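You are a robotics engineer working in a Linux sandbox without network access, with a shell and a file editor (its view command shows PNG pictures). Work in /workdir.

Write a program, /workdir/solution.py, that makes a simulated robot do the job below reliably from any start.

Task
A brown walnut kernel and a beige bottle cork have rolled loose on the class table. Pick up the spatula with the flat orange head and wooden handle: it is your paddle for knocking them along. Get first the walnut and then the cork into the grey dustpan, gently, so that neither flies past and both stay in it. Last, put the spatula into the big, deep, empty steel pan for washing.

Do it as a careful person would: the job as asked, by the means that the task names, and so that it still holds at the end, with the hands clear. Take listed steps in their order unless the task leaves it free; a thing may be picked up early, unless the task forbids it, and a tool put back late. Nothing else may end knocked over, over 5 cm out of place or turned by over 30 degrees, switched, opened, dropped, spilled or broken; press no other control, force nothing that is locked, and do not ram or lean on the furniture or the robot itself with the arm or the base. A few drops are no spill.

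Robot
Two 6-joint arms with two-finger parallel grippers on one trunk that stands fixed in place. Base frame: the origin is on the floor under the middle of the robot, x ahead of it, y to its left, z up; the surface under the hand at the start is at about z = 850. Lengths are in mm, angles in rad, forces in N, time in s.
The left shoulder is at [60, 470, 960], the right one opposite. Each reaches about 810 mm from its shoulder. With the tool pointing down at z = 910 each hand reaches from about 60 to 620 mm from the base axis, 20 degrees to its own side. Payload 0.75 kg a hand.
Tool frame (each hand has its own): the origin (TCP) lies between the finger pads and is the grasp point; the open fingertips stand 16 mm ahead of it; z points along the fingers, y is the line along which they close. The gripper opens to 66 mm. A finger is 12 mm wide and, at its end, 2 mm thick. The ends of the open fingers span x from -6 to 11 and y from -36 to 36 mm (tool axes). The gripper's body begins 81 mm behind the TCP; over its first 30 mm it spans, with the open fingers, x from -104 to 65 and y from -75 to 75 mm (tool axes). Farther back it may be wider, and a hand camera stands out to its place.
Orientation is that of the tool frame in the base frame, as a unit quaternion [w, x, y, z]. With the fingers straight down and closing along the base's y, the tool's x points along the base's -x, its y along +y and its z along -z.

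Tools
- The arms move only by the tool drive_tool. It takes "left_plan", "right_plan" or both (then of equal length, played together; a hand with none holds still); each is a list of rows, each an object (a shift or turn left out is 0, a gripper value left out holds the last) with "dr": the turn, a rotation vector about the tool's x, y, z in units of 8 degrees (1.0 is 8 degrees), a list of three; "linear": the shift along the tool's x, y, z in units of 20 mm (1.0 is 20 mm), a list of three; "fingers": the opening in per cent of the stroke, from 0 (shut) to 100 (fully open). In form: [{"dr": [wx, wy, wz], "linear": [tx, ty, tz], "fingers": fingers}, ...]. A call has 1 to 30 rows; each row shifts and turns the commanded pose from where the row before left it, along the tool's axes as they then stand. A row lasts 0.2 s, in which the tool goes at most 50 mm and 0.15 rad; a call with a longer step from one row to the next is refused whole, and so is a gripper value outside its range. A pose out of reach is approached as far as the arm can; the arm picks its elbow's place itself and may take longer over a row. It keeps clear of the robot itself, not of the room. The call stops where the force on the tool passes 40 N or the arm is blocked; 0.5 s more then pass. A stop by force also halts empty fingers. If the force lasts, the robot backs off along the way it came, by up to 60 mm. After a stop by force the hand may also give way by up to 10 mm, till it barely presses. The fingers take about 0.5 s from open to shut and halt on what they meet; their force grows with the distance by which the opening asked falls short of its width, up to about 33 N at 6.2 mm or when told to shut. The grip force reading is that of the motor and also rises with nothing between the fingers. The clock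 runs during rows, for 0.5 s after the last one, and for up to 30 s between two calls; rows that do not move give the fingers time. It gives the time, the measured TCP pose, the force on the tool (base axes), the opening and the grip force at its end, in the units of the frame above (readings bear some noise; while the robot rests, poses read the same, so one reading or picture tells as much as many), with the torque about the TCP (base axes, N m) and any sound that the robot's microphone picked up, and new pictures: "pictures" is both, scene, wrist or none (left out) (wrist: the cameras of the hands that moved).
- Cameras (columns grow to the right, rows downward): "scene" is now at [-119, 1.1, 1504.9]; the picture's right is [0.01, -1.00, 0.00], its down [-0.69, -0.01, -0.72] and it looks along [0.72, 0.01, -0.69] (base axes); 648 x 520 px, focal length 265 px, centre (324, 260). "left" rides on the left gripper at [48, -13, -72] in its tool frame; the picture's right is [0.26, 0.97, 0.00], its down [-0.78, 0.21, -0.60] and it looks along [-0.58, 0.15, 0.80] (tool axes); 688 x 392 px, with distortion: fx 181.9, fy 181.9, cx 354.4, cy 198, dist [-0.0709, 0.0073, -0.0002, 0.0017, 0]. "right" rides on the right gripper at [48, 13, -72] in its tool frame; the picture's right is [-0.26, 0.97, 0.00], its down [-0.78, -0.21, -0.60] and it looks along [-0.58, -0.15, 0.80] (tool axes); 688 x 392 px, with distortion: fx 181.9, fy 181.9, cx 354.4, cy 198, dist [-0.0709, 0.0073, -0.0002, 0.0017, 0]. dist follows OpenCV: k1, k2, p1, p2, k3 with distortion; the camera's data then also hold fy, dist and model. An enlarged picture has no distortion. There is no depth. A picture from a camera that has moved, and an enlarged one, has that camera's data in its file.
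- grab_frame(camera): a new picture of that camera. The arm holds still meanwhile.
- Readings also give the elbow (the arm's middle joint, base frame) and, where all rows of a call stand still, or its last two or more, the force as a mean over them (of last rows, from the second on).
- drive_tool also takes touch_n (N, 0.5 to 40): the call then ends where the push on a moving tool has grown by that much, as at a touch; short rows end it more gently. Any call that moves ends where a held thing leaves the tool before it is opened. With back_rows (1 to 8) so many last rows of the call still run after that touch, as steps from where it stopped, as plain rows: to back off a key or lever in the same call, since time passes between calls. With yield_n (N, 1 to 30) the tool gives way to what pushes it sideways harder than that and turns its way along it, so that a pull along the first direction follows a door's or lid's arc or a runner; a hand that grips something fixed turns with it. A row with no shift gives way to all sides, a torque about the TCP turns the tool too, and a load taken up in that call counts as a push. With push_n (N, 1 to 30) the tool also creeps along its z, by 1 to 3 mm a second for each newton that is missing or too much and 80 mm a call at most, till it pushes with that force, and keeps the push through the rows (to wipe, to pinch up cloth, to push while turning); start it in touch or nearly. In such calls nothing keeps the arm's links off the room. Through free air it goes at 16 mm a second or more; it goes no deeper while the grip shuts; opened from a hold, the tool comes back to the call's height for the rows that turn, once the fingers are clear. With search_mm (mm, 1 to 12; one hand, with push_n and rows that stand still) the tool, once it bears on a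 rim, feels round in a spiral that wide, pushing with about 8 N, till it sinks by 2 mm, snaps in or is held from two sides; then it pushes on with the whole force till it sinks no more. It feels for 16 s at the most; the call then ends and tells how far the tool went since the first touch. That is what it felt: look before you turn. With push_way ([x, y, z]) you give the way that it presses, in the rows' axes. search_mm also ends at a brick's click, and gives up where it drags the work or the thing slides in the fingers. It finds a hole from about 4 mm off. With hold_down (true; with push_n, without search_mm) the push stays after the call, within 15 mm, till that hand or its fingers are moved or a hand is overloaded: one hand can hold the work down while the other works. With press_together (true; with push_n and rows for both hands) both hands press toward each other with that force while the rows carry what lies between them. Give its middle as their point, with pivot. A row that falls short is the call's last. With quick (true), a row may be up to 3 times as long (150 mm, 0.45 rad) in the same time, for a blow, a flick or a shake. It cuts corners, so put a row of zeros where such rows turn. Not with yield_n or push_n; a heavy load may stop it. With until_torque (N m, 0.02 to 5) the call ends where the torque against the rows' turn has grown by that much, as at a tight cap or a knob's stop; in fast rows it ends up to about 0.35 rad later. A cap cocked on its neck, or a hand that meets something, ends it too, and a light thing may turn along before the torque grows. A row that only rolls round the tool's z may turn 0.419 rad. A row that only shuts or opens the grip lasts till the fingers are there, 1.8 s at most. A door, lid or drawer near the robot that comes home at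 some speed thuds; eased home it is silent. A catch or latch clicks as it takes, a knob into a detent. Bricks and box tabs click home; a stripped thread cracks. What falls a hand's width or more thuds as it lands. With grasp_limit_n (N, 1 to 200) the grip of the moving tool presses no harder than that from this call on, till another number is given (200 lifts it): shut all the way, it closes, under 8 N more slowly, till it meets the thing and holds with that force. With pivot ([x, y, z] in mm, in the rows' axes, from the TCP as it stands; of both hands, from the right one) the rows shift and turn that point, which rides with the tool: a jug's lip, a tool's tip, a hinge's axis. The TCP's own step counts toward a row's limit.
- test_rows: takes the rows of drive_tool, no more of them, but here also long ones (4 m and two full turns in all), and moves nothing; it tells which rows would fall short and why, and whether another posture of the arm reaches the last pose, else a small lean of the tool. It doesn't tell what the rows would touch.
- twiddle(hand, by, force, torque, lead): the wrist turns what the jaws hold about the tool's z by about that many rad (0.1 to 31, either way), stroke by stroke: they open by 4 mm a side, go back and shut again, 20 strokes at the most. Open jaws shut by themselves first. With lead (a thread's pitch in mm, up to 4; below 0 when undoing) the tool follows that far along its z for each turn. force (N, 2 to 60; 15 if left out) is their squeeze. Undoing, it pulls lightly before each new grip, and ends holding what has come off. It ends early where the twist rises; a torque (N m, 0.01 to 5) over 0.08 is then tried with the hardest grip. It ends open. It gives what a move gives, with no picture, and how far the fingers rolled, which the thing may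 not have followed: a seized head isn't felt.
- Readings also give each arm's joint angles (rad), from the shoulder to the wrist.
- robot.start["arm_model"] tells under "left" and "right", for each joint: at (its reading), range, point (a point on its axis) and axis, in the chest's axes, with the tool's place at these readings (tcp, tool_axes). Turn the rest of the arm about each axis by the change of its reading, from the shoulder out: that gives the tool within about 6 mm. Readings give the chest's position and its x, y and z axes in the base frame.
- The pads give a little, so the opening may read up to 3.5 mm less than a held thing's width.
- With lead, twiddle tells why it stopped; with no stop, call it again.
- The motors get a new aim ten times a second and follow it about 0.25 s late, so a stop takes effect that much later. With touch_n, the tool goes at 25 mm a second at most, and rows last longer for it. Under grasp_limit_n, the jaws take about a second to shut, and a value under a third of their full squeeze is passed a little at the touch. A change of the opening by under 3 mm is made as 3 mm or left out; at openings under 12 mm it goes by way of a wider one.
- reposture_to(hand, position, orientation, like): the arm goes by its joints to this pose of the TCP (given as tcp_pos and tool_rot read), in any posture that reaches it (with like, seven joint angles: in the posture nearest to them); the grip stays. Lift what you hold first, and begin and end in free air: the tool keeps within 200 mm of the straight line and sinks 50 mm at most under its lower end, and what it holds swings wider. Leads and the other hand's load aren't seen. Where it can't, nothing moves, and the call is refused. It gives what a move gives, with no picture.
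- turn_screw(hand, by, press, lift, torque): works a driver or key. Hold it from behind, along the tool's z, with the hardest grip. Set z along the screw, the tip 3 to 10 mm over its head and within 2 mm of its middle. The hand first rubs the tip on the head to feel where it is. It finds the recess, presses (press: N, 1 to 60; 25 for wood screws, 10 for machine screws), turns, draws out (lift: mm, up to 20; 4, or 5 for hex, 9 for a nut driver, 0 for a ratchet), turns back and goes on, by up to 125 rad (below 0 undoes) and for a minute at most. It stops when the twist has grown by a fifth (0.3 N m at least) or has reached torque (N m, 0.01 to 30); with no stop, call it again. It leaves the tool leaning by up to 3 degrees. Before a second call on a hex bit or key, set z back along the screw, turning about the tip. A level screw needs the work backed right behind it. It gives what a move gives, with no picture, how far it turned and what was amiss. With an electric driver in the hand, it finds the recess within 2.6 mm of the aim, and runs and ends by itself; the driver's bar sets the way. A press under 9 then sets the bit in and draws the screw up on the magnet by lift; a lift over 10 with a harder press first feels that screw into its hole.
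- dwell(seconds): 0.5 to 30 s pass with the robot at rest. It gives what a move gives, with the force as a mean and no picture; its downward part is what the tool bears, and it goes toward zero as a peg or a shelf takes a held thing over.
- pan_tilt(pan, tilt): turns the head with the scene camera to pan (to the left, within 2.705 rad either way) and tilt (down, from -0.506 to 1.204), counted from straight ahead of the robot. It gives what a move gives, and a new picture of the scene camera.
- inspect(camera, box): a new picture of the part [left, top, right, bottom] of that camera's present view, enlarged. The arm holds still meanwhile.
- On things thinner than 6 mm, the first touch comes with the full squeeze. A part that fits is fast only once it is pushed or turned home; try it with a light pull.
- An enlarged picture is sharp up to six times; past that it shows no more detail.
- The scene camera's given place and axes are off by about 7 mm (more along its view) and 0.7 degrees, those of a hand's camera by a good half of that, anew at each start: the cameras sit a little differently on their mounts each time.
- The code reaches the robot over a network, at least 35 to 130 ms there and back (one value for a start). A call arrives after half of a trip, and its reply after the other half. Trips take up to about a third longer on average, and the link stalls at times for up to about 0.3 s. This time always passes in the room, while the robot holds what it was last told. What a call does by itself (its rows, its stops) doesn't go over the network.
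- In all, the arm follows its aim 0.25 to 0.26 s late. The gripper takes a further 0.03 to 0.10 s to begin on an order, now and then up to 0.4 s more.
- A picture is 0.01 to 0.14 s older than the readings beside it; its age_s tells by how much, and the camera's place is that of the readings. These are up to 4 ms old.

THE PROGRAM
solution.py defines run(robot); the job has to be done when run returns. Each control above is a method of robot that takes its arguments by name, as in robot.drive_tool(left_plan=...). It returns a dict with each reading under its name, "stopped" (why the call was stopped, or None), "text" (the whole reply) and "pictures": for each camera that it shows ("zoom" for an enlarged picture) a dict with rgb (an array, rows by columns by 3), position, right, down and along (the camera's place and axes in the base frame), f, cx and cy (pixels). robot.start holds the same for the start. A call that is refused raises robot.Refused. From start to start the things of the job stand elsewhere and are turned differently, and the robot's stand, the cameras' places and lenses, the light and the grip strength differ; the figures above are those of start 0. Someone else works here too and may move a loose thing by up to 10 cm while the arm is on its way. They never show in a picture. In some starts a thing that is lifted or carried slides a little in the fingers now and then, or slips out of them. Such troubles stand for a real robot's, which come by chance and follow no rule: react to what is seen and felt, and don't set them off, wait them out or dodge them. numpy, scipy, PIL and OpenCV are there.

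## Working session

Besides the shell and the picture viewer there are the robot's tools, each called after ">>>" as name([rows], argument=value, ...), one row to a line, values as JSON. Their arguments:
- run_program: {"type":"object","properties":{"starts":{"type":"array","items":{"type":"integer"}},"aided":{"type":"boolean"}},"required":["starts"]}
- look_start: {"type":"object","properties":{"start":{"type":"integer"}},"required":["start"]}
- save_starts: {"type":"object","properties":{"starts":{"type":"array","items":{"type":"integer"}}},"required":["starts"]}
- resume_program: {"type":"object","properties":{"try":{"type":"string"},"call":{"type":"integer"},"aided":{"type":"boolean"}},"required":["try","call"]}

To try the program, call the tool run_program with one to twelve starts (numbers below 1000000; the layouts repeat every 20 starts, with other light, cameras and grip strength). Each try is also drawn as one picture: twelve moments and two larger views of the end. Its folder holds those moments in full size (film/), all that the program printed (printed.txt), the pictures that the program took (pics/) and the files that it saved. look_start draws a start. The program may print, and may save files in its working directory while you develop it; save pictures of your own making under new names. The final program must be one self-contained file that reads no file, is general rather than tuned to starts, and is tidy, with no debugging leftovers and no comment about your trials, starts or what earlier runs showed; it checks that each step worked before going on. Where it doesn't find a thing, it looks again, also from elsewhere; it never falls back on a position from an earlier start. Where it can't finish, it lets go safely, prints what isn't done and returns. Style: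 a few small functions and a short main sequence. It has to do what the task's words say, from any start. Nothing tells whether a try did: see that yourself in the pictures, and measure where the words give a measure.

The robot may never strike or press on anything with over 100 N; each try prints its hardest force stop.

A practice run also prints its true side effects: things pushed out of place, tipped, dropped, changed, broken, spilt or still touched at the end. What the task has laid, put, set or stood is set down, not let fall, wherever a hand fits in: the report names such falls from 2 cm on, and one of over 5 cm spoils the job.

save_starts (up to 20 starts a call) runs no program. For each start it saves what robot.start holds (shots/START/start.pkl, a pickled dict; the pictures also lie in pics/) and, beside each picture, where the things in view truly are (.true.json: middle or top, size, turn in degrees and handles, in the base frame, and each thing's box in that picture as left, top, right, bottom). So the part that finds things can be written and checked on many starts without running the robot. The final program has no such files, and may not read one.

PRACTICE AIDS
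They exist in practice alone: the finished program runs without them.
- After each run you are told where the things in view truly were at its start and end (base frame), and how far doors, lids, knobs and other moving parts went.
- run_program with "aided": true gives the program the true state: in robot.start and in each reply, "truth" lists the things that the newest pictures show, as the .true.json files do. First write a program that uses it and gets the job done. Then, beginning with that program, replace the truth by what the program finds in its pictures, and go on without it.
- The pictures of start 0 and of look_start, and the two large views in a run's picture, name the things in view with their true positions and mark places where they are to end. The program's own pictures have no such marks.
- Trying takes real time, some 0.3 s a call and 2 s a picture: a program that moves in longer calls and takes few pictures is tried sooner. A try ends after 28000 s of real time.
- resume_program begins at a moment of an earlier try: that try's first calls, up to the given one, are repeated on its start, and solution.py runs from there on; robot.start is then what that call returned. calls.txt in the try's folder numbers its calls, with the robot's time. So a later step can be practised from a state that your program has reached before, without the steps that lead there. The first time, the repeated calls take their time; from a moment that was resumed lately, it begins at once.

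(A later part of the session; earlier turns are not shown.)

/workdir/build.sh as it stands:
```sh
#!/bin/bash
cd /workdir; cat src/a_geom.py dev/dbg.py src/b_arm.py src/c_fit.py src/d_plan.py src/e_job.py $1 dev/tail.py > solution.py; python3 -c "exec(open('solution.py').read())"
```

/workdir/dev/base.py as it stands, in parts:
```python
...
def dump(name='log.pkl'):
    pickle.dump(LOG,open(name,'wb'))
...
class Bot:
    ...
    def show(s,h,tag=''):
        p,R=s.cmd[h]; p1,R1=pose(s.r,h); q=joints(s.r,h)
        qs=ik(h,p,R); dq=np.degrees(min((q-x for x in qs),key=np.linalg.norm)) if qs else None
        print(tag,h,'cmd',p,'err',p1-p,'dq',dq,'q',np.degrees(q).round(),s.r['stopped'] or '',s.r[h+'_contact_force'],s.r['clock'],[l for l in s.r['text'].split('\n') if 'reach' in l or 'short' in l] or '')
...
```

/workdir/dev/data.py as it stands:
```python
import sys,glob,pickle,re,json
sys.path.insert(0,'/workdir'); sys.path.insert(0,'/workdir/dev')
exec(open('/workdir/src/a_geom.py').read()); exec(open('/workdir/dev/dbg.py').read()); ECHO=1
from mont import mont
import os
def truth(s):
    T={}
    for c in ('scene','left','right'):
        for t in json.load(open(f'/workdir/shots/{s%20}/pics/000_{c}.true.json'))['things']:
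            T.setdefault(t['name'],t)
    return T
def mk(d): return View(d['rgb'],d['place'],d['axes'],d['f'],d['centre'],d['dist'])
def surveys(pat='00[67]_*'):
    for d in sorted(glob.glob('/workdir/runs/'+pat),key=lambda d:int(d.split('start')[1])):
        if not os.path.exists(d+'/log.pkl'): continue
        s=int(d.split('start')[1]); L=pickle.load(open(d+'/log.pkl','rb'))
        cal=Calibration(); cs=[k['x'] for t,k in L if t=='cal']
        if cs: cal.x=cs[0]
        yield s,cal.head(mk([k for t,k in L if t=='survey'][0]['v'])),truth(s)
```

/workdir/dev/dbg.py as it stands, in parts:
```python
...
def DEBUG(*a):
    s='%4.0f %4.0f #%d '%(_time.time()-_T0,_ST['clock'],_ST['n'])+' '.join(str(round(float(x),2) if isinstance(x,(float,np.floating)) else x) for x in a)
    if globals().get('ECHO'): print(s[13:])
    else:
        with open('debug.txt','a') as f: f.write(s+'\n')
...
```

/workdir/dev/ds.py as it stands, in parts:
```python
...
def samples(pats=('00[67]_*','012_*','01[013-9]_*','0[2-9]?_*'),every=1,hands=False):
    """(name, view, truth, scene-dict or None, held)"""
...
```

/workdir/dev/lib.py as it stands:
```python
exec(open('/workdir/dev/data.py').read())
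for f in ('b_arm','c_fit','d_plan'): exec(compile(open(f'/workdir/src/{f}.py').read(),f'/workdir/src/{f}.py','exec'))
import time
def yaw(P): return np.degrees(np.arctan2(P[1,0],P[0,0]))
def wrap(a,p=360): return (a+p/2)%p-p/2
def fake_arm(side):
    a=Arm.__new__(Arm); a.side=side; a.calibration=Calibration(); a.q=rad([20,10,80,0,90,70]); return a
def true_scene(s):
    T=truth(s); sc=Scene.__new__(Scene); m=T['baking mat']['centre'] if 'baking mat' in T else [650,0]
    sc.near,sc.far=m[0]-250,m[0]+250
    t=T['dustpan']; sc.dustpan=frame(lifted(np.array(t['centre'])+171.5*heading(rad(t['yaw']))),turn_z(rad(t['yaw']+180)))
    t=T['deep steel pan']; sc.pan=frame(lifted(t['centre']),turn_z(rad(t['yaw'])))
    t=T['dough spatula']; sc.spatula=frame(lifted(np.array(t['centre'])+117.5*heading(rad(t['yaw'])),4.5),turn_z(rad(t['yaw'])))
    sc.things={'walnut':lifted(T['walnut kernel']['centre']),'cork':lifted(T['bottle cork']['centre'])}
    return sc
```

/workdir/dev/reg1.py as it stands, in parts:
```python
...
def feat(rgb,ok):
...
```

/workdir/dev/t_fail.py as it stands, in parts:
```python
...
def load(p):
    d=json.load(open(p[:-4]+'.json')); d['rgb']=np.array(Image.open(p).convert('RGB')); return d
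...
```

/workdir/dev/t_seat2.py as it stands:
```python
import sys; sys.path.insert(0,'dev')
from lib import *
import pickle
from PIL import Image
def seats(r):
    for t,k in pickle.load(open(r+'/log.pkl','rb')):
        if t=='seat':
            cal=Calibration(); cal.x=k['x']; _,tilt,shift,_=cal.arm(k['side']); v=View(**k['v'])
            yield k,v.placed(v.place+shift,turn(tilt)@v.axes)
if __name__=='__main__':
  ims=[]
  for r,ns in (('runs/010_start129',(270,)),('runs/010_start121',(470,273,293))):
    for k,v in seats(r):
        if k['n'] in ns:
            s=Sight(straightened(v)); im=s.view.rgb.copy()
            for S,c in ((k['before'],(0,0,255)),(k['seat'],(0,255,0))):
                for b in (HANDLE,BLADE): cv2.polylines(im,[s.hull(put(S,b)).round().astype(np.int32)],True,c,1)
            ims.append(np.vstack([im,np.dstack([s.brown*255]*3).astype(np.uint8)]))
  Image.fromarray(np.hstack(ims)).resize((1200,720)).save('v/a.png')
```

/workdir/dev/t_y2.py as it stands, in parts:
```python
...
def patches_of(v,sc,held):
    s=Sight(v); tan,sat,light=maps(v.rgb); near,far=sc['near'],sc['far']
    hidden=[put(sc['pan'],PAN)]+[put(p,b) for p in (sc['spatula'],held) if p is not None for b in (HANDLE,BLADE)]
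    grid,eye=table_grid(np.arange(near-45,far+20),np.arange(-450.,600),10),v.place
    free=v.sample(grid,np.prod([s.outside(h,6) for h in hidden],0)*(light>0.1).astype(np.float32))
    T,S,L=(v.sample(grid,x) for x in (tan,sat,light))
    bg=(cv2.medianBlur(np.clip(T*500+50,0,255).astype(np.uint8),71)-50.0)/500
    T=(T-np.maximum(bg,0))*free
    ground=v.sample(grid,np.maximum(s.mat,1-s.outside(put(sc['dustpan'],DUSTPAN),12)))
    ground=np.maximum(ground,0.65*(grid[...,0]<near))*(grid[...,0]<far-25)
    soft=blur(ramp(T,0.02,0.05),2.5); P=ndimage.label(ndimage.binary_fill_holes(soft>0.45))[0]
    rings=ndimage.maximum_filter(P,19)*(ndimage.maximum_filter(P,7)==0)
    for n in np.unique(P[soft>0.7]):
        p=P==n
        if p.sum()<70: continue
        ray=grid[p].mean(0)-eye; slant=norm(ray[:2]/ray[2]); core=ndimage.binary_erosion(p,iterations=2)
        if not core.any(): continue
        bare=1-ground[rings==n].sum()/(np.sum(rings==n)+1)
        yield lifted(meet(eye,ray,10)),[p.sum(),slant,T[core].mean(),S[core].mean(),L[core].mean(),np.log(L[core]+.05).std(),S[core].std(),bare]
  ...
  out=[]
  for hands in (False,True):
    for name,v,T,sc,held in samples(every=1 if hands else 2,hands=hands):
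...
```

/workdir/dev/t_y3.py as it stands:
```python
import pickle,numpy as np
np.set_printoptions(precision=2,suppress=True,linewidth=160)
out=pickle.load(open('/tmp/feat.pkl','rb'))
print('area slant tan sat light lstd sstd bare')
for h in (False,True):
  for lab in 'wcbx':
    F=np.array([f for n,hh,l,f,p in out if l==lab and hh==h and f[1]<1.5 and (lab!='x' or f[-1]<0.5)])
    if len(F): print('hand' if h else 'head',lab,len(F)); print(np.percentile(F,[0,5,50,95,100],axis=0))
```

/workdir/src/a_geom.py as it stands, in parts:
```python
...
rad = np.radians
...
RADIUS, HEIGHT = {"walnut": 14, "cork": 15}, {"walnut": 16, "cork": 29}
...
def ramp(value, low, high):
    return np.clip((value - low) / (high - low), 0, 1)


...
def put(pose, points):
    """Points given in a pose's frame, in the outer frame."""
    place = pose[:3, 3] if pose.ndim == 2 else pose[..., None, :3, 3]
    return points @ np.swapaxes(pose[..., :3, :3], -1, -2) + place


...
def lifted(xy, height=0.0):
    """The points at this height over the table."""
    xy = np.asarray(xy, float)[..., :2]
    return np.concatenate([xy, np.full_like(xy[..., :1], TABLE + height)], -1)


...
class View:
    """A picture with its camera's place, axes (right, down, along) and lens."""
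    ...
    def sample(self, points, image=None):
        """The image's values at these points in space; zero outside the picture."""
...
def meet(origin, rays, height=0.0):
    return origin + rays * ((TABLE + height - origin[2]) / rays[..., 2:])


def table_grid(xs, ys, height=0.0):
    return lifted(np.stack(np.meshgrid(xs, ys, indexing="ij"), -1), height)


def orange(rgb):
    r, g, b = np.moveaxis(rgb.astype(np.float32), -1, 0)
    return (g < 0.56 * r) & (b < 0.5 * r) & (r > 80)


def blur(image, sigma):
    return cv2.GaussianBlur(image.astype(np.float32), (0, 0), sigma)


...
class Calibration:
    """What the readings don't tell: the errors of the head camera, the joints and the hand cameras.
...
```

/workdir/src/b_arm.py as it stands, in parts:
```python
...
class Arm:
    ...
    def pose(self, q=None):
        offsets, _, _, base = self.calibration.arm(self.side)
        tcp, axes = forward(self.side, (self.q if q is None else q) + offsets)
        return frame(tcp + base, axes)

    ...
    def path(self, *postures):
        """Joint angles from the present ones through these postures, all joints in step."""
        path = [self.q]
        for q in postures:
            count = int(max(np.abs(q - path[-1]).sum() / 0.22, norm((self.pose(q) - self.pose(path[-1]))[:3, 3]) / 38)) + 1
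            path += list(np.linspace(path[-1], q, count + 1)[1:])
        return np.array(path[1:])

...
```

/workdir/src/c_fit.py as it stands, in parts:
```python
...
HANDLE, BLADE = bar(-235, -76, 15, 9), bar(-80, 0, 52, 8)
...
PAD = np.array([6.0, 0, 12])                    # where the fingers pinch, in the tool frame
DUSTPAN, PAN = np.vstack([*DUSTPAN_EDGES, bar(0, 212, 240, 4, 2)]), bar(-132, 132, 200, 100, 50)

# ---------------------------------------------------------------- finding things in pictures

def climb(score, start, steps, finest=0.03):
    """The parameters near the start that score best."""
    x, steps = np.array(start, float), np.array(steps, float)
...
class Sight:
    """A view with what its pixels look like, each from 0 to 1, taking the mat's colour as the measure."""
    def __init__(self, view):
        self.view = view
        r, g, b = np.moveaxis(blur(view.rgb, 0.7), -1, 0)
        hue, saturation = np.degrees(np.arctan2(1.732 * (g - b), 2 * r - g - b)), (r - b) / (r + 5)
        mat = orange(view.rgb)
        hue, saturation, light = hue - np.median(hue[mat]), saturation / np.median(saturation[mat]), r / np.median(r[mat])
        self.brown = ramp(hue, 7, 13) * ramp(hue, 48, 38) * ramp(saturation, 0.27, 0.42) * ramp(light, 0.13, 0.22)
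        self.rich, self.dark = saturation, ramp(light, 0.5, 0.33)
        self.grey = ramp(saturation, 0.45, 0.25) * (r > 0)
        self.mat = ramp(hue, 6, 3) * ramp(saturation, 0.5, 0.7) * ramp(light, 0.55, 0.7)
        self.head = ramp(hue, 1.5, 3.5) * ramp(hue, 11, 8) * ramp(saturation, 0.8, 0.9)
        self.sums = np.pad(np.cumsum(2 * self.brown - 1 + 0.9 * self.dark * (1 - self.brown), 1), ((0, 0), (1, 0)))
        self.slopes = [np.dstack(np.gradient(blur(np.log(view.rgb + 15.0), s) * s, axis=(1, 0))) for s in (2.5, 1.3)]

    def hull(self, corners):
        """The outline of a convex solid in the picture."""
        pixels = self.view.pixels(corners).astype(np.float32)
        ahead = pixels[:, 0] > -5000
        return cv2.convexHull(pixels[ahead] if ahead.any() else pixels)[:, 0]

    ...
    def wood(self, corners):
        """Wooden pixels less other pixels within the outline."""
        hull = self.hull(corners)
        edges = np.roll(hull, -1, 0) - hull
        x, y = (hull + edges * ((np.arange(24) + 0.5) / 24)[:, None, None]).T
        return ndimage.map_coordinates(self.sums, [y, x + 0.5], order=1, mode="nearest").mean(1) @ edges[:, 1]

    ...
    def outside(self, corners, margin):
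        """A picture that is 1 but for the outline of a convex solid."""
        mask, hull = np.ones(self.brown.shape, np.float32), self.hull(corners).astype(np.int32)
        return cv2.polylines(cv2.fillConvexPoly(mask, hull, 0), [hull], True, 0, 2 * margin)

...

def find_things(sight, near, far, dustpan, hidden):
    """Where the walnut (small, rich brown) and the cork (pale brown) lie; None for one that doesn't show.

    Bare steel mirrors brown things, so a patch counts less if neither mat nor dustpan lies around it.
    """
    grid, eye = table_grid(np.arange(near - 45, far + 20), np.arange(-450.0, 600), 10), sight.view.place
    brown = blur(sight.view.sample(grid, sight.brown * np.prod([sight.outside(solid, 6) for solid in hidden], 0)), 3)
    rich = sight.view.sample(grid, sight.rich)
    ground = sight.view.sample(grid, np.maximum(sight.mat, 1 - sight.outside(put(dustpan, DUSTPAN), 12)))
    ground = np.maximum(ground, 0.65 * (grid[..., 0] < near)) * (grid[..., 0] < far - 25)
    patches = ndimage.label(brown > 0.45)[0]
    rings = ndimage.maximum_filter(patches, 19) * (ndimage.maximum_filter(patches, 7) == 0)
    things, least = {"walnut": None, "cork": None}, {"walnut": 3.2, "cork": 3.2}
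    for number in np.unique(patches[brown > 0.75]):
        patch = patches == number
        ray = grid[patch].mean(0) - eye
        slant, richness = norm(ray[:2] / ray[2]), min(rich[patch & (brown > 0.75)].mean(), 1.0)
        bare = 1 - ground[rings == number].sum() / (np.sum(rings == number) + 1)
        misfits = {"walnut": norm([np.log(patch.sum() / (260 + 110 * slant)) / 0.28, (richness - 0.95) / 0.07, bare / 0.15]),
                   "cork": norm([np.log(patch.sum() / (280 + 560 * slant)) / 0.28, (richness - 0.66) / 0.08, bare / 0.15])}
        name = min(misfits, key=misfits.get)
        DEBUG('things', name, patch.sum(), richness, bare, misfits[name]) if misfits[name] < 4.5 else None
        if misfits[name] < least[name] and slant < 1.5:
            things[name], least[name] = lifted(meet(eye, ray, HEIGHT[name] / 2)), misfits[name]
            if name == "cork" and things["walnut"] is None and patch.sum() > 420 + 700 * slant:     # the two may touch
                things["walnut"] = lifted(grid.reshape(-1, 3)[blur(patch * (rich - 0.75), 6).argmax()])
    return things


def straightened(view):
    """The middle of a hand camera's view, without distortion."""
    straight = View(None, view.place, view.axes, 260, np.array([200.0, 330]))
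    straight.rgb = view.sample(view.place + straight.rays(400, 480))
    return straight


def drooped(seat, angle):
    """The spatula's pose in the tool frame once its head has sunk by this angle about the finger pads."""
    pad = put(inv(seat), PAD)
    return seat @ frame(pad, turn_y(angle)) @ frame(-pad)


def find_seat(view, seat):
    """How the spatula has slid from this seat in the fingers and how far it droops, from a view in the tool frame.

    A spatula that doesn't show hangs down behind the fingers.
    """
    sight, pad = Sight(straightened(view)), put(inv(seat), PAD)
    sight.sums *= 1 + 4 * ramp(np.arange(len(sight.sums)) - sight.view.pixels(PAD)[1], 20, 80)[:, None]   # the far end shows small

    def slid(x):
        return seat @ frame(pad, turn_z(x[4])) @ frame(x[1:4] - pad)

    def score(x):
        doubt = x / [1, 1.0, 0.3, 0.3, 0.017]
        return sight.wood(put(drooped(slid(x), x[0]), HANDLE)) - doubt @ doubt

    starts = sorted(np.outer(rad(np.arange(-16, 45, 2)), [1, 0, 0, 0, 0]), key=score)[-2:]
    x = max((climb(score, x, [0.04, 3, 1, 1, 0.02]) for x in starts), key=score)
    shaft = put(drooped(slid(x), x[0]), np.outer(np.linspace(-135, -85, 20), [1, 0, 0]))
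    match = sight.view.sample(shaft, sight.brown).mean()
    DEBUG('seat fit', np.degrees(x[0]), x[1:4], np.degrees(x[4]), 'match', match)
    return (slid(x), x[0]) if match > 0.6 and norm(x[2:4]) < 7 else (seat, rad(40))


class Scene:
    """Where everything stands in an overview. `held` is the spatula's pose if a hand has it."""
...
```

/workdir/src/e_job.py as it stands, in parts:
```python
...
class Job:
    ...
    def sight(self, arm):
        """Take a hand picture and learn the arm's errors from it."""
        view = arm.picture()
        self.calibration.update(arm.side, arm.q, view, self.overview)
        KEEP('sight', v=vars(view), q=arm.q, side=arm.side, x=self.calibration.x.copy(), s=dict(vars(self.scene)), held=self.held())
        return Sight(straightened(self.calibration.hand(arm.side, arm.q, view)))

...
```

```bash
cd /workdir && cat > dev/cache.py <<'E'
import sys; sys.path.insert(0,'dev')
from ds import *
lib.DEBUG=lambda *a:None
try: old={x[0]:x for x in pickle.load(open('/tmp/ds.pkl','rb'))}
except Exception: old={}
for hands in (False,True):
    for name,v,T,sc,held in samples(every=1 if hands else 2,hands=hands):
        name+='h'*hands
        if name in old or T is None: continue
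        if sc is None: sc=vars(Scene(v,None))
        old[name]=(name,hands,vars(v),{k:np.array(T[n]['centre'][:2]) for k,n in (('w','walnut kernel'),('c','bottle cork'))},sc,held)
pickle.dump(list(old.values()),open('/tmp/ds.pkl','wb')); print(len(old))
E
python3 dev/cache.py; python3 - <<'E'
s=open('/workdir/dev/t_y2.py').read()
s=s.replace("""    bg=(cv2.medianBlur(np.clip(T*500+50,0,255).astype(np.uint8),71)-50.0)/500
    T=(T-np.maximum(bg,0))*free
""","    T=T*free\n").replace("blur(ramp(T,0.02,0.05),2.5)","blur(ramp(T-0.1*S**2,0.015,0.035),2.5)")
s=s[:s.index("  for hands in")]+"""  if 1:
    for name,hands,v,tr,sc,held in pickle.load(open('/tmp/ds.pkl','rb')):
        v=View(**v)
        for p,f in patches_of(v,sc,held):
            d={k:norm(p[:2]-x) for k,x in tr.items()}; k=min(d,key=d.get)
            lab='b' if norm(tr['w']-tr['c'])<38 and d[k]<30 else k if d[k]<32 else 'x'
            out.append((name,hands,lab,f,p))
  pickle.dump(out,open('/tmp/feat.pkl','wb'))
"""
open('/workdir/dev/t_y2.py','w').write(s)
E
time python3 dev/t_y2.py; python3 dev/t_y3.py
```

```text
265
area slant tan sat light lstd sstd bare
head w 81
[[277.     0.66   0.11   0.47   0.51   0.07   0.02   0.  ]
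 [314.     0.69   0.13   0.57   0.55   0.09   0.03   0.  ]
 [438.     0.87   0.16   0.66   0.64   0.12   0.07   0.  ]
 [591.     1.19   0.19   0.74   0.76   0.19   0.14   0.03]
 [879.     1.22   0.22   0.79   0.79   0.24   0.17   0.26]]
head c 80
[[ 703.      0.68    0.07    0.32    0.66    0.15    0.11    0.  ]
 [ 785.95    0.73    0.08    0.37    0.68    0.16    0.12    0.  ]
 [ 965.      0.99    0.1     0.45    0.72    0.22    0.16    0.  ]
 [1213.15    1.11    0.11    0.5     0.79    0.27    0.17    0.03]
 [1227.      1.2     0.12    0.51    0.81    0.27    0.19    0.06]]
head b 6
[[ 415.      1.01    0.1     0.36    0.56    0.19    0.13    0.  ]
 [ 591.75    1.01    0.1     0.39    0.59    0.19    0.13    0.  ]
 [1126.      1.02    0.11    0.49    0.66    0.21    0.15    0.  ]
 [1216.5     1.03    0.13    0.57    0.71    0.22    0.17    0.01]
 [1231.      1.04    0.14    0.58    0.73    0.22    0.18    0.01]]
head x 166
[[  72.      0.61    0.03   -0.      0.12    0.01    0.      0.  ]
 [ 164.25    0.77    0.03    0.02    0.19    0.02    0.01    0.  ]
 [ 814.5     0.84    0.04    0.09    0.43    0.14    0.04    0.31]
 [2832.5     1.03    0.05    0.21    1.02    0.43    0.12    0.42]
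 [4891.      1.34    0.14    0.65    1.22    0.5     0.13    0.49]]
hand w 41
[[ 73.     0.08   0.04   0.22   0.13   0.04   0.02   0.  ]
 [139.     0.12   0.09   0.5    0.55   0.06   0.02   0.  ]
 [332.     0.39   0.13   0.64   0.65   0.1    0.04   0.  ]
 [511.     1.12   0.14   0.71   0.76   0.15   0.11   0.46]
 [776.     1.2    0.15   0.72   0.79   0.24   0.15   0.47]]
hand c 57
[[  93.      0.05    0.05    0.24    0.12    0.04    0.03    0.  ]
 [ 164.8     0.08    0.06    0.31    0.54    0.1     0.05    0.  ]
 [ 538.      0.62    0.08    0.4     0.78    0.15    0.1     0.08]
 [ 797.4     1.21    0.09    0.5     0.91    0.24    0.16    0.72]
 [3483.      1.44    0.14    0.69    0.99    0.29    0.17    0.98]]
hand b 6
[[ 474.      0.12    0.08    0.43    0.64    0.2     0.16    0.  ]
 [ 643.25    0.25    0.09    0.45    0.64    0.21    0.16    0.  ]
 [1178.      0.65    0.1     0.5     0.65    0.23    0.18    0.  ]
 [1193.75    0.66    0.1     0.5     0.66    0.24    0.19    0.46]
 [1195.      0.66    0.1     0.5     0.67    0.24    0.19    0.61]]
hand x 132
[[   74.       0.08     0.03    -0.01     0.11     0.01     0.       0.  ]
 [   97.95     0.18     0.03     0.02     0.12     0.02     0.01     0.  ]
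 [  893.5      0.64     0.04     0.15     0.55     0.05     0.02     0.35]
 [36123.6      1.31     0.17     0.67     1.15     0.37     0.17     0.48]
 [48495.       1.49     0.21     0.86     1.26     0.56     0.17     0.5 ]]
real	1m16.573s
user	1m11.448s
sys	0m6.988s
```

```bash
cd /workdir && cat > dev/t_y4.py <<'E'
import pickle,numpy as np
from numpy.linalg import norm
np.set_printoptions(precision=2,suppress=True,linewidth=160)
out=pickle.load(open('/tmp/feat.pkl','rb'))
for lab in 'wc':
  for h in (False,True):
    F=np.array([f for n,hh,l,f,p in out if l==lab and hh==h and f[1]<1.5 and f[0]>200 and f[0]<1500 and f[-1]<0.3])
    print(lab,h,len(F),[(round(a,1),int(np.median(F[m,0])),round(float(np.log(F[m,0]).std()),2)) for a in np.arange(0.1,1.4,0.2).tolist() for m in [abs(F[:,1]-a)<=0.1] if m.sum()>1],F[:,2:4].mean(0),F[:,2:4].std(0))
def mis(f):
    a,sl,tan,sat,_,_,_,bare=f
    return {'w':norm([np.log(a/(310+130*sl))/0.25,(tan-0.15)/0.03,(sat-0.66)/0.07,bare/0.17]),'c':norm([np.log(a/(380+560*sl))/0.25,(tan-0.092)/0.018,(sat-0.44)/0.07,bare/0.17])}
for n,h,l,f,p in out:
    m=mis(f); k=min(m,key=m.get)
    if f[1]<1.5 and ((l in 'wc' and (k!=l or m[k]>2.6) and f[0]>200) or (l=='x' and m[k]<4.2) or l=='b'): print(n,l,k,round(m[k],1),np.array(f),p[:2].round())
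E
python3 dev/t_y4.py
```

```text
w False 81 [(0.7, 451, 0.15), (0.9, 445, 0.25), (1.1, 423, 0.13)] [0.16 0.65] [0.02 0.06]
w True 34 [(0.1, 356, 0.05), (0.3, 343, 0.16), (0.5, 363, 0.29), (0.7, 318, 0.28), (1.1, 261, 0.12)] [0.13 0.62] [0.02 0.09]
c False 80 [(0.7, 821, 0.06), (0.9, 882, 0.11), (1.1, 1011, 0.09)] [0.1  0.44] [0.01 0.04]
c True 33 [(0.3, 491, 0.22), (0.5, 588, 0.06), (0.7, 660, 0.07), (0.9, 732, 0.11), (1.1, 775, 0.03)] [0.08 0.4 ] [0.01 0.04]
31 w w 3.0 [505.     0.69   0.22   0.77   0.64   0.12   0.04   0.02] [315. -35.]
34 w w 2.7 [408.     1.02   0.19   0.79   0.51   0.12   0.09   0.26] [511. 130.]
201 x c 4.2 [868.     0.87   0.07   0.19   0.32   0.24   0.13   0.31] [ 353. -286.]
204 x w 1.1 [318.     0.82   0.14   0.65   0.67   0.1    0.1    0.  ] [387. 100.]
204 w c 0.9 [879.     0.91   0.11   0.47   0.78   0.19   0.16   0.  ] [443. 119.]
211 w w 2.9 [505.     0.69   0.22   0.78   0.63   0.12   0.04   0.01] [312. -40.]
121#456 b c 1.4 [1173.      1.04    0.1     0.36    0.73    0.21    0.15    0.  ] [489. 254.]
121#456 b w 1.3 [415.     1.03   0.14   0.58   0.56   0.19   0.13   0.  ] [495. 218.]
153#104 b c 1.9 [1231.      1.02    0.11    0.52    0.67    0.21    0.18    0.01] [535.  37.]
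153#150 b c 1.5 [1123.      1.01    0.11    0.49    0.66    0.22    0.15    0.  ] [511. 145.]
153#188 b c 1.6 [1122.      1.01    0.11    0.49    0.66    0.22    0.15    0.  ] [511. 145.]
153#226 b c 1.4 [1129.      1.01    0.11    0.49    0.66    0.22    0.15    0.  ] [510. 144.]
120#7h x c 3.8 [505.     0.6    0.12   0.53   0.87   0.06   0.05   0.5 ] [393.   7.]
121#7h c c 3.5 [428.     0.58   0.07   0.36   0.76   0.12   0.08   0.43] [442.  74.]
121#38h c c 3.1 [400.     0.49   0.08   0.38   0.74   0.13   0.08   0.35] [449.  79.]
121#250h c c 3.6 [270.     0.05   0.06   0.33   0.91   0.16   0.09   0.39] [450.  77.]
121#279h c c 3.4 [268.     0.05   0.07   0.34   0.93   0.15   0.09   0.38] [373. 114.]
121#279h w c 1.6 [463.     0.4    0.1    0.51   0.69   0.08   0.08   0.  ] [490. 219.]
121#363h w c 1.7 [506.     0.6    0.1    0.5    0.59   0.11   0.1    0.  ] [490. 218.]
125#9h c c 3.6 [393.     0.43   0.07   0.36   0.73   0.24   0.1    0.43] [528.  38.]
129#32h w w 2.8 [216.     0.09   0.15   0.71   0.64   0.13   0.05   0.38] [336. 159.]
129#115h c c 3.2 [297.     0.09   0.07   0.36   0.78   0.15   0.12   0.39] [312. 199.]
129#132h c c 3.7 [293.     0.09   0.07   0.32   0.8    0.2    0.11   0.42] [311. 270.]
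129#249h w c 2.5 [776.     1.2    0.12   0.54   0.49   0.13   0.14   0.  ] [487. 278.]
140#21h w w 2.8 [238.     1.13   0.12   0.68   0.64   0.07   0.05   0.01] [490. 125.]
140#44h c c 6.1 [286.     0.74   0.07   0.36   0.67   0.23   0.1    0.71] [561. -61.]
140#221h c c 4.1 [236.     0.12   0.07   0.34   0.81   0.12   0.1    0.41] [549. -49.]
140#243h c c 5.5 [203.     0.08   0.05   0.24   0.99   0.12   0.07   0.43] [496.  37.]
140#243h w c 5.9 [218.     0.4    0.04   0.22   0.13   0.06   0.04   0.16] [539. 175.]
140#303h w c 1.8 [511.     0.71   0.09   0.48   0.55   0.1    0.1    0.  ] [541. 202.]
142#7h c c 3.3 [630.     0.64   0.06   0.32   0.85   0.11   0.07   0.32] [475. 126.]
142#21h w w 2.9 [261.     1.12   0.1    0.6    0.68   0.15   0.07   0.  ] [403. 131.]
142#88h x c 3.1 [544.     0.92   0.07   0.49   0.19   0.13   0.16   0.35] [222. -87.]
142#190h c c 2.7 [368.     0.14   0.07   0.35   0.93   0.13   0.09   0.33] [475. 125.]
142#216h x c 3.9 [708.     0.93   0.07   0.44   0.21   0.16   0.16   0.6 ] [ 233. -116.]
142#302h x w 2.5 [493.     0.71   0.09   0.75   0.13   0.02   0.01   0.11] [584. 436.]
145#9h c c 3.5 [352.     0.43   0.07   0.4    0.78   0.19   0.12   0.4 ] [533.  44.]
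145#16h x c 3.3 [433.     0.09   0.05   0.39   0.19   0.08   0.05   0.35] [ 325. -168.]
145#16h x c 4.0 [961.     1.03   0.08   0.45   0.13   0.06   0.03   0.68] [ 475. -417.]
145#16h c c 7.2 [3483.      1.      0.07    0.47    0.12    0.04    0.03    0.81] [532.  35.]
145#111h w w 3.3 [208.     0.23   0.13   0.66   0.65   0.08   0.05   0.44] [660.  84.]
145#161h x w 4.2 [205.     0.79   0.14   0.54   0.8    0.08   0.06   0.42] [482. -85.]
145#161h x c 4.1 [1249.      1.38    0.08    0.35    0.89    0.08    0.03    0.65] [ 543. -190.]
145#183h x c 3.1 [1542.      0.76    0.08    0.46    0.11    0.04    0.04    0.26] [366. 184.]
153#68h c w 4.4 [616.     1.44   0.12   0.69   0.54   0.18   0.14   0.72] [408.  19.]
153#106h b c 3.6 [474.     0.12   0.08   0.43   0.67   0.2    0.16   0.61] [535.  36.]
153#133h b c 2.1 [1190.      0.65    0.1     0.5     0.65    0.23    0.18    0.01] [513. 145.]
153#152h b c 2.2 [1195.      0.65    0.1     0.5     0.64    0.24    0.19    0.  ] [514. 145.]
153#171h b c 2.1 [1166.      0.65    0.1     0.49    0.64    0.24    0.19    0.  ] [514. 145.]
153#190h b c 2.1 [1190.      0.66    0.1     0.5     0.65    0.23    0.18    0.  ] [513. 144.]
153#209h b c 2.0 [1151.      0.65    0.1     0.5     0.65    0.22    0.18    0.01] [513. 144.]
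```

```bash
cd /workdir && python3 - <<'E'
s=open('src/c_fit.py').read()
a=s.index("        r, g, b = np.moveaxis(blur(view.rgb, 0.7), -1, 0)"); b=s.index("        self.grey = ")
s=s[:a]+'''        rgb, mat = blur(view.rgb, 0.7), orange(view.rgb)
        greys = rgb[(np.ptp(rgb, axis=-1) < 0.3 * rgb.max(-1)) & (rgb[..., 0] > 0.35 * np.median(rgb[mat, 0])) & (rgb.max(-1) < 245)]
        r, g, b = np.moveaxis(rgb / np.median(np.vstack([greys / greys[:, :1], np.ones((300, 3), np.float32)]), 0), -1, 0)
        hue, rich, light = np.arctan2(1.732 * (g - b), 2 * r - g - b), (r - b) / (r + 5), r / np.median(r[mat])
        tan = (g - b - np.median((g - b)[mat] / (r - b)[mat]) * (r - b)) / (r + 0.15 * np.median(r[mat]))   # 0 for mat, greys and blends
        hue, saturation = np.degrees(hue - np.median(hue[mat])), rich / np.median(rich[mat])
        self.colours, self.dark = np.dstack([tan, rich, light]), ramp(light, 0.5, 0.33)
        self.brown = ramp(hue, 7, 13) * ramp(hue, 48, 38) * ramp(saturation, 0.27, 0.42) * ramp(light, 0.13, 0.22)
        self.beige = ramp(tan - 0.1 * rich ** 2, 0.015, 0.035) * ramp(light, 0.1, 0.2)
'''+s[b:]
a=s.index("def find_things"); b=s.index("def straightened")
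s=s[:a]+'''def find_things(sight, near, far, dustpan, hidden):
    """Where the walnut and the cork lie; None for one that doesn't show.

    Bare steel mirrors brown things, so a patch counts less if neither mat nor dustpan lies around it.
    """
    grid, eye = table_grid(np.arange(near - 45, far + 20), np.arange(-450.0, 600), 10), sight.view.place
    beige = blur(sight.view.sample(grid, sight.beige * np.prod([sight.outside(solid, 6) for solid in hidden], 0)), 2.5)
    colours = sight.view.sample(grid, sight.colours)
    ground = sight.view.sample(grid, np.maximum(sight.mat, 1 - sight.outside(put(dustpan, DUSTPAN), 12)))
    ground = np.maximum(ground, 0.65 * (grid[..., 0] < near)) * (grid[..., 0] < far - 25)
    patches = ndimage.label(ndimage.binary_fill_holes(beige > 0.45))[0]
    cores = ndimage.minimum_filter(patches, 4)
    rings = ndimage.maximum_filter(patches, 19) * (ndimage.maximum_filter(patches, 7) == 0)
    things, least = {"walnut": None, "cork": None}, {"walnut": 4.0, "cork": 4.0}
    for number in np.flatnonzero(np.bincount(cores.ravel()) > 40)[1:]:
        patch, core = patches == number, colours[cores == number]
        ray = grid[patch].mean(0) - eye
        slant, bare = norm(ray[:2] / ray[2]), 1 - ground[rings == number].sum() / (np.sum(rings == number) + 1)
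        sizes = {name: patch.sum() / (AREA[name] @ [1, slant]) for name in things}
        misfits = {name: norm(([np.log(sizes[name]), *core.mean(0), np.log(core[:, 2] + 0.05).std(), bare] - mean) / spread)
                   for name, (mean, spread) in LOOKS.items()}
        name = min(misfits, key=misfits.get)
        DEBUG('things', name, misfits[name], sizes[name], core.mean(0) * 100, np.log(core[:, 2] + 0.05).std(), bare, grid[patch].mean(0)[:2], slant) if misfits[name] < 5.5 else None
        if misfits[name] < least[name] and slant < 1.4:
            things[name], least[name] = lifted(meet(eye, ray, HEIGHT[name] / 2)), misfits[name]
            if name == "cork" and things["walnut"] is None and sizes[name] > 1.4:      # the two touch
                richest = lifted(grid.reshape(-1, 3)[blur(patch * (colours[..., 0] * colours[..., 1] - 0.03), 6).argmax()])
                away = (richest - things["cork"]) / (norm(richest - things["cork"]) + 1)
                things = {"walnut": things["cork"] + 18 * away, "cork": things["cork"] - 9 * away}
    return things


'''+s[b:]
s=s.replace('''

# ---------------------------------------------------------------- finding things in pictures
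''','''
# How the loose things look: the area on the table (plain, and more for each unit of the view's slant), and the mean and
# spread of the size, tan, richness, lightness, mottling and bare surroundings.
AREA = {"walnut": np.array([330, 100]), "cork": np.array([400, 500])}
LOOKS = {"walnut": np.array([[0, 0.145, 0.64, 0.65, 0.12, 0], [0.26, 0.033, 0.08, 0.09, 0.05, 0.17]]),
         "cork": np.array([[0, 0.09, 0.43, 0.75, 0.2, 0], [0.26, 0.018, 0.06, 0.09, 0.05, 0.17]])}


# ---------------------------------------------------------------- finding things in pictures
''')
open('src/c_fit.py','w').write(s)
E
cat > dev/t_things.py <<'E'
import sys; sys.path.insert(0,'dev')
import lib
from lib import *
import pickle
last=[]; lib.DEBUG=lambda *a:last.append(a); n={False:[0,0],True:[0,0]}; M={False:[],True:[]}
for name,hands,v,tr,sc,held in pickle.load(open('/tmp/ds.pkl','rb')):
    if len(sys.argv)>1 and not any(name.startswith(a) for a in sys.argv[1:]): continue
    s=Sight(View(**v)); last.clear()
    hidden=[put(sc['pan'],PAN)]+[put(p,b) for p in (sc['spatula'],held) if p is not None for b in (HANDLE,BLADE)]
    f=find_things(s,sc['near'],sc['far'],sc['dustpan'],hidden); bad=[]
    for k in f:
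        t=tr[k[0]]; lim=40 if '#' not in name or int(name.split('#')[1].rstrip('h'))<24 else 18
        if f[k] is None:
            if not hands: bad.append(k+' none')
        elif norm(f[k][:2]-t)>lim: bad.append('%s WRONG %s true %s'%(k,f[k][:2],t))
        n[hands][f[k] is None]+=1
    junk=[a for a in last if min(norm(a[-2]-t) for t in tr.values())>45 and a[2]<4.8 and a[-1]<1.4]
    M[hands]+=[a[2] for a in last if min(norm(a[-2]-t) for t in tr.values())<30]
    if bad or junk: print(name,bad,*[' '.join(str(np.round(x,2) if not isinstance(x,str) else x) for x in a[1:]) for a in (last if bad else junk)],sep=' | ')
    elif norm(tr['w']-tr['c'])<30 and f['walnut'] is not None: print(name,'touch',f['walnut'][:2]-tr['w'],f['cork'][:2]-tr['c'])
print(n,[np.percentile(M[h],[50,90,99,100]) for h in M if M[h]])
E
time python3 dev/t_things.py
```

```text
153#104 | ['walnut none'] | cork 2.1 1.27 [10.6 51.8 67.8] 0.21 0.01 [535.5  37. ] 1.02
153#150 | ['walnut none'] | cork 1.73 1.21 [10.6 48.  66.9] 0.22 0.0 [510.9 144.7] 1.01
153#188 | ['walnut none'] | cork 1.76 1.2 [10.8 48.  67. ] 0.22 0.0 [510.8 144.6] 1.01
153#226 | ['walnut none'] | cork 1.67 1.21 [10.5 47.8 67.2] 0.22 0.0 [510.7 144.5] 1.01
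120#7h | [] | walnut 4.72 1.24 [12.4 50.  89.6] 0.05 0.51 [393.   7.] 0.6
145#16h | [] | cork 4.44 1.79 [13.  48.4 81. ] 0.2 0.5 [348.7 -66.7] 0.34
153#133h touch [ 4.4 -0.1] [3.2 2. ]
153#152h touch [ 4.9 -1.1] [3.6 1.7]
153#171h touch [ 4.8 -0. ] [3.6 1.2]
153#190h touch [4.7 0. ] [3.5 0.8]
153#209h touch [4.4 0.1] [3.2 0.2]
{False: [168, 4], True: [87, 271]} [array([1.4, 1.9, 3. , 3.3]), array([2.3, 4.1, 5.3, 5.4])]
real	0m57.437s
user	0m56.964s
sys	0m2.041s
```

```bash
cd /workdir && python3 - <<'E'
s=open('src/c_fit.py').read()
s=s.replace('''        doubt = x / [1, 1.0, 0.3, 0.3, 0.017]
''','''        doubt = np.r_[x / [1, 1.0, 0.3, 0.3, 0.017], 9 * min(x[1] + 6, 0)]      # it slides outward only
''')
open('src/c_fit.py','w').write(s)
E
cat > dev/t_seat3.py <<'E'
import sys; sys.path.insert(0,'dev')
from t_seat2 import *
import lib
last=[]; lib.DEBUG=lambda *a:last.append(a)
for r in sys.argv[1:]:
    out=[]
    for k,v in seats(r):
        level,droop=find_seat(v,k['before']); seat=drooped(level,droop)
        cal=Calibration(); cal.x=k['x']; a=fake_arm(k['side']); a.calibration=cal; W=a.pose(k['q'])@seat
        t=k['T']['dough spatula']; tilt=np.degrees(np.arcsin(-W[2,0]))
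        out.append('%d:%.0f/%.0f/%.0f(%+.0f)'%(k['n'],np.degrees(droop),-put(inv(seat),PAD)[0]+put(inv(k['before']),PAD)[0],np.degrees(np.arccos(seat[:3,0]@k['seat'][:3,0]-1e-9)),tilt-t['tilt']))
    print(r,*out)
E
python3 dev/t_seat3.py runs/011_start145 runs/011_start140 runs/011_start142 runs/010_start121; cat > dev/t_scene.py <<'E'
import sys; sys.path.insert(0,'dev')
from ds import *
last=[]; lib.DEBUG=lambda *a:last.append(a); out=[]
for s,v,T,_,_ in samples(('00[67]_*','012_*')):
    last.clear(); sc=Scene(v,None); ts=true_scene(int(s)); off=(sc.dustpan-ts.dustpan)[:3,3]
    out.append('%s: d%.0f/%.2f p%.0f/%.2f s%.0f/%.0f'%(s,abs(wrap(yaw(sc.dustpan)-yaw(ts.dustpan))),[a for a in last if a[0]=='dustpan'][0][1],abs(wrap(yaw(sc.pan)-yaw(ts.pan),180)),[a for a in last if a[0]=='pan'][0][1],norm((sc.spatula-ts.spatula)[:3,3]-off),abs(wrap(yaw(sc.spatula)-yaw(ts.spatula)))))
print(*out,sep='; ')
E
python3 dev/t_scene.py
```

```text
runs/011_start145 59:5/2/1(-1) 85:40/-0/31(+31) 107:11/6/0(-0) 127:20/7/1(-1) 142:40/-0/5(+16) 145:40/-0/6(+15) 148:40/-0/5(+15) 151:40/-0/6(+15) 154:40/-0/3(+15) 157:40/-0/2(+15)
runs/011_start140 39:2/-0/1(+0) 60:16/4/0(-0) 78:31/6/0(+0) 95:30/7/0(-0) 130:29/11/1(+1) 155:34/16/1(+1) 188:2/1/0(-1) 216:5/1/0(-0) 237:14/5/0(-0) 261:25/12/1(-0) 279:26/14/0(+0) 297:30/15/0(+0) 329:36/21/0(+3) 368:5/-1/0(+0) 388:8/0/0(-0) 413:15/6/0(-0) 445:22/7/0(-0) 475:24/13/0(-0) 521:4/1/1(-0)
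runs/011_start142 64:-1/3/0(-1) 84:-0/3/0(-0) 102:-1/3/0(-1) 136:-0/3/0(-0) 161:-1/3/0(-1) 185:-1/3/0(-1) 212:-1/4/0(-1) 235:0/3/0(-0) 262:-1/4/0(-0) 298:-1/4/0(-1) 327:1/1/0(-2)
runs/010_start121 81:5/4/1(-1) 99:5/11/0(+0) 119:0/5/1(-1) 145:7/1/1(-0) 173:1/1/2(-0) 204:-4/1/2(+0) 244:3/8/2(+1) 273:16/9/13(-0) 293:18/5/13(+9) 320:4/2/1(+0) 338:3/0/2(+0) 358:1/11/2(+1) 386:2/6/1(+1) 408:3/1/1(-0) 443:2/2/0(-0) 470:0/1/5(-4) 473:40/0/49(+31) 476:40/0/55(+31) 479:40/0/50(+31) 482:40/0/54(+31) 485:40/0/53(+31) 488:40/0/49(+31) 491:40/0/48(+31)
20: d0/0.65 p0/0.48 s1/0; 21: d1/0.61 p2/0.42 s1/1; 22: d0/0.67 p0/0.60 s8/0; 23: d1/0.65 p0/0.42 s10/1; 24: d0/0.56 p0/0.45 s6/0; 25: d1/0.61 p0/0.54 s4/1; 26: d1/0.68 p1/0.56 s7/0; 27: d0/0.61 p0/0.45 s3/1; 28: d1/0.65 p1/0.56 s7/0; 29: d0/0.64 p0/0.48 s7/0; 30: d0/0.69 p0/0.51 s7/1; 31: d1/0.67 p2/0.52 s6/1; 32: d0/0.59 p0/0.60 s12/0; 33: d0/0.67 p0/0.50 s5/0; 34: d0/0.67 p0/0.57 s4/0; 35: d1/0.66 p0/0.46 s7/0; 36: d0/0.61 p0/0.52 s5/0; 37: d1/0.65 p0/0.53 s9/0; 38: d0/0.68 p0/0.50 s4/0; 39: d0/0.67 p0/0.55 s3/0; 200: d1/0.60 p1/0.46 s14/1; 201: d0/0.65 p0/0.50 s4/0; 202: d0/0.50 p0/0.41 s9/0; 203: d1/0.62 p1/0.42 s11/1; 204: d0/0.63 p0/0.57 s8/1; 205: d0/0.62 p1/0.61 s4/1; 206: d0/0.62 p0/0.46 s3/1; 207: d0/0.53 p1/0.58 s22/1; 208: d0/0.62 p2/0.36 s6/1; 209: d0/0.62 p1/0.49 s1/0; 210: d0/0.68 p1/0.52 s5/0; 211: d1/0.68 p0/0.53 s7/0
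```

```bash
cd /workdir && cat > dev/seatv.py <<'E'
import sys; sys.path.insert(0,'dev')
from t_seat2 import *
ims=[]
for a in sys.argv[1:]:
    r,ns=a.split(':'); ns=[int(x) for x in ns.split(',')]
    for k,v in seats('runs/'+r):
        if k['n'] in ns:
            s=Sight(straightened(v)); im=s.view.rgb.copy(); now=drooped(*find_seat(v,k['before']))
            for S,c in ((k['seat'],(0,0,255)),(now,(0,255,0))):
                for b in (HANDLE,BLADE): cv2.polylines(im,[s.hull(put(S,b)).round().astype(np.int32)],True,c,1)
            ims.append(np.vstack([im,np.dstack([s.brown*255]*3).astype(np.uint8)]))
Image.fromarray(np.hstack(ims)).resize((300*len(ims),720)).save('v/b.png')
E
python3 dev/seatv.py 011_start145:85,142 010_start121:293,473
```

```text
seat fit 5.05 [ 6.9 -1.8  2.5] -5.27 match 0.57
seat fit 42.93 [-11.   13.3  -0.7] -26.4 match 0.23
seat fit 18.0 [ 5.4 -1.3  1.3] 5.83 match 1.0
seat fit 30.47 [-6.3  1.9  1.2] 8.73 match 0.42
```

View /workdir/v/b.png

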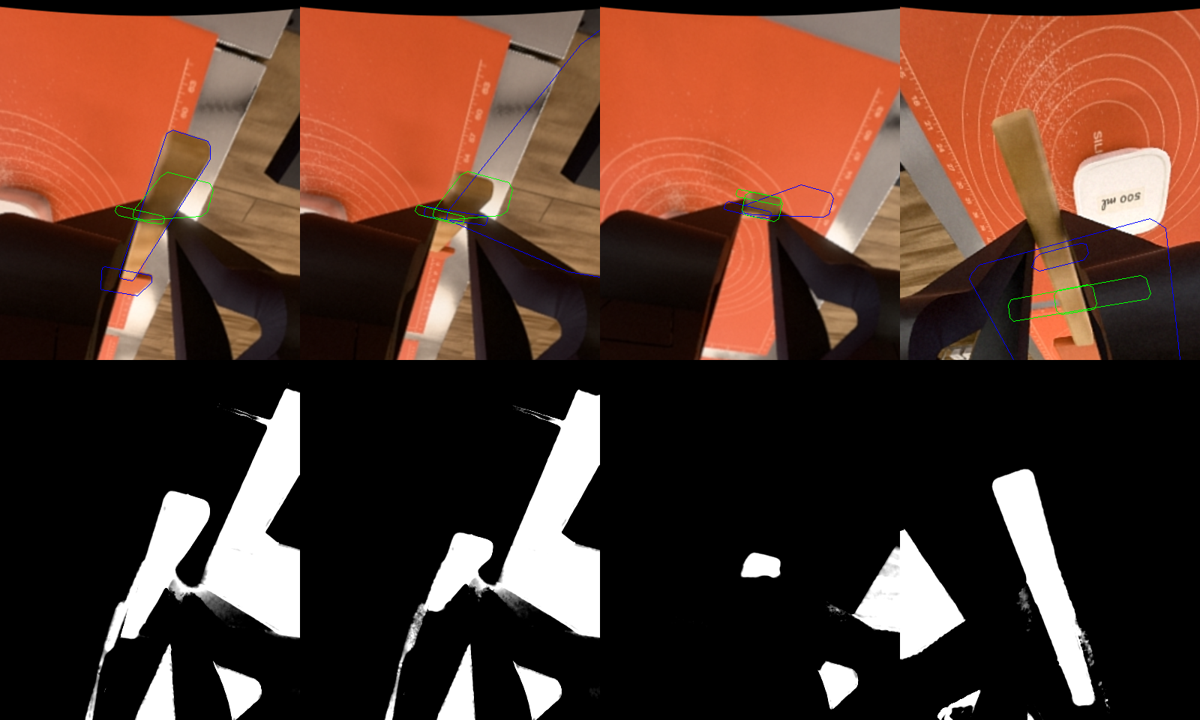

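```bash
cd /workdir && python3 - <<'E'
s=open('src/c_fit.py').read()
s=s.replace('''        doubt = np.r_[x / [1, 1.0, 0.3, 0.3, 0.017], 9 * min(x[1] + 6, 0)]      # it slides outward only
        return sight.wood(put(drooped(slid(x), x[0]), HANDLE)) - doubt @ doubt
''','''        if np.any(np.abs(x - [0.25, 20, 0, 0, 0]) > [0.7, 26, 1.5, 4, 0.04]):
            return -1e9
        return sight.wood(put(drooped(slid(x), x[0]), HANDLE)) - np.sum((x / [1, 1, 0.3, 0.3, 0.005]) ** 2)
''').replace("if match > 0.6 and norm(x[2:4]) < 7 else","if match > 0.6 else")
open('src/c_fit.py','w').write(s)
E
python3 dev/t_seat3.py runs/011_start145 runs/011_start140 runs/011_start142 runs/011_start153 runs/010_start129
```

```text
runs/011_start145 59:5/2/1(-1) 85:8/7/0(-1) 107:11/6/1(-0) 127:20/7/1(-1) 142:38/-6/7(+15) 145:38/-6/9(+13) 148:38/-6/7(+13) 151:38/-6/9(+13) 154:38/-6/5(+13) 157:38/-6/5(+13)
runs/011_start140 39:2/-0/1(+0) 60:16/4/0(-0) 78:31/6/0(+0) 95:31/6/0(-0) 130:30/12/0(+1) 155:34/16/1(+1) 188:2/1/0(-1) 216:5/1/0(-0) 237:14/5/0(-0) 261:26/11/0(-0) 279:26/14/0(+0) 297:30/15/0(+0) 329:35/22/2(+2) 368:5/-1/0(+0) 388:8/0/0(-0) 413:15/6/0(-0) 445:22/7/0(-0) 475:24/13/0(-0) 521:4/1/1(-0)
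runs/011_start142 64:-1/3/0(-1) 84:-0/3/0(-0) 102:-1/3/0(-1) 136:-0/3/0(-0) 161:-1/3/1(-1) 185:-1/3/0(-1) 212:-1/4/0(-1) 235:0/3/0(-0) 262:-1/4/0(-0) 298:-1/4/0(-1) 327:1/1/0(-2)
runs/011_start153 76:-1/1/0(-1) 102:-1/1/0(-1) 129:-1/0/0(-1) 148:-1/1/0(-1) 167:-1/1/0(-1) 186:0/1/0(-0) 205:1/1/0(+0) 224:0/1/0(-1)
runs/010_start129 28:-0/-2/1(-0) 49:0/-0/0(+0) 90:-0/-0/0(-0) 111:-0/-0/1(-0) 128:-1/-0/0(+0) 145:-1/-0/1(-0) 170:-1/-0/0(+0) 194:-1/-0/0(+0) 229:-1/-1/1(-1) 270:0/1/24(-1)
```

```bash
cd /workdir && python3 - <<'E'
s=open('src/c_fit.py').read()
s=s.replace('''starts = sorted(np.outer(rad(np.arange(-16, 45, 2)), [1, 0, 0, 0, 0]), key=score)[-2:]''','''starts = sorted(np.array(list(product(rad(np.arange(-16, 45, 2)), range(0, 36, 5), [0], [0], [0]))), key=score)[-3:]''')
open('src/c_fit.py','w').write(s)
E
time python3 dev/t_seat3.py runs/011_start145 runs/011_start140;  python3 dev/seatv.py 011_start145:85,142 011_start140:329
```

```text
runs/011_start145 59:5/2/1(-1) 85:8/6/0(-1) 107:11/6/1(-0) 127:20/7/1(-1) 142:24/17/19(+0) 145:24/17/21(-1) 148:24/17/19(-1) 151:24/17/22(-1) 154:24/17/17(-1) 157:24/17/17(-1)
runs/011_start140 39:2/-0/1(+0) 60:16/4/0(-0) 78:31/6/0(+0) 95:30/7/0(-0) 130:29/11/1(+1) 155:34/16/1(+1) 188:2/1/0(-1) 216:5/1/0(-0) 237:14/5/0(-0) 261:25/12/0(-0) 279:26/14/0(+0) 297:30/15/0(+0) 329:35/22/2(+2) 368:5/-1/0(+0) 388:8/0/0(-0) 413:15/5/0(-0) 445:22/7/0(-0) 475:24/13/0(-0) 521:4/1/1(-0)
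seat fit 8.44 [6.2 0.1 1.8] -0.25 match 1.0
seat fit 23.83 [17.  -0.2  2.4] -0.66 match 1.0
seat fit 35.37 [22.2 -1.5  2.1] 0.6 match 1.0
real	0m6.420s
user	0m6.243s
sys	0m0.339s
```

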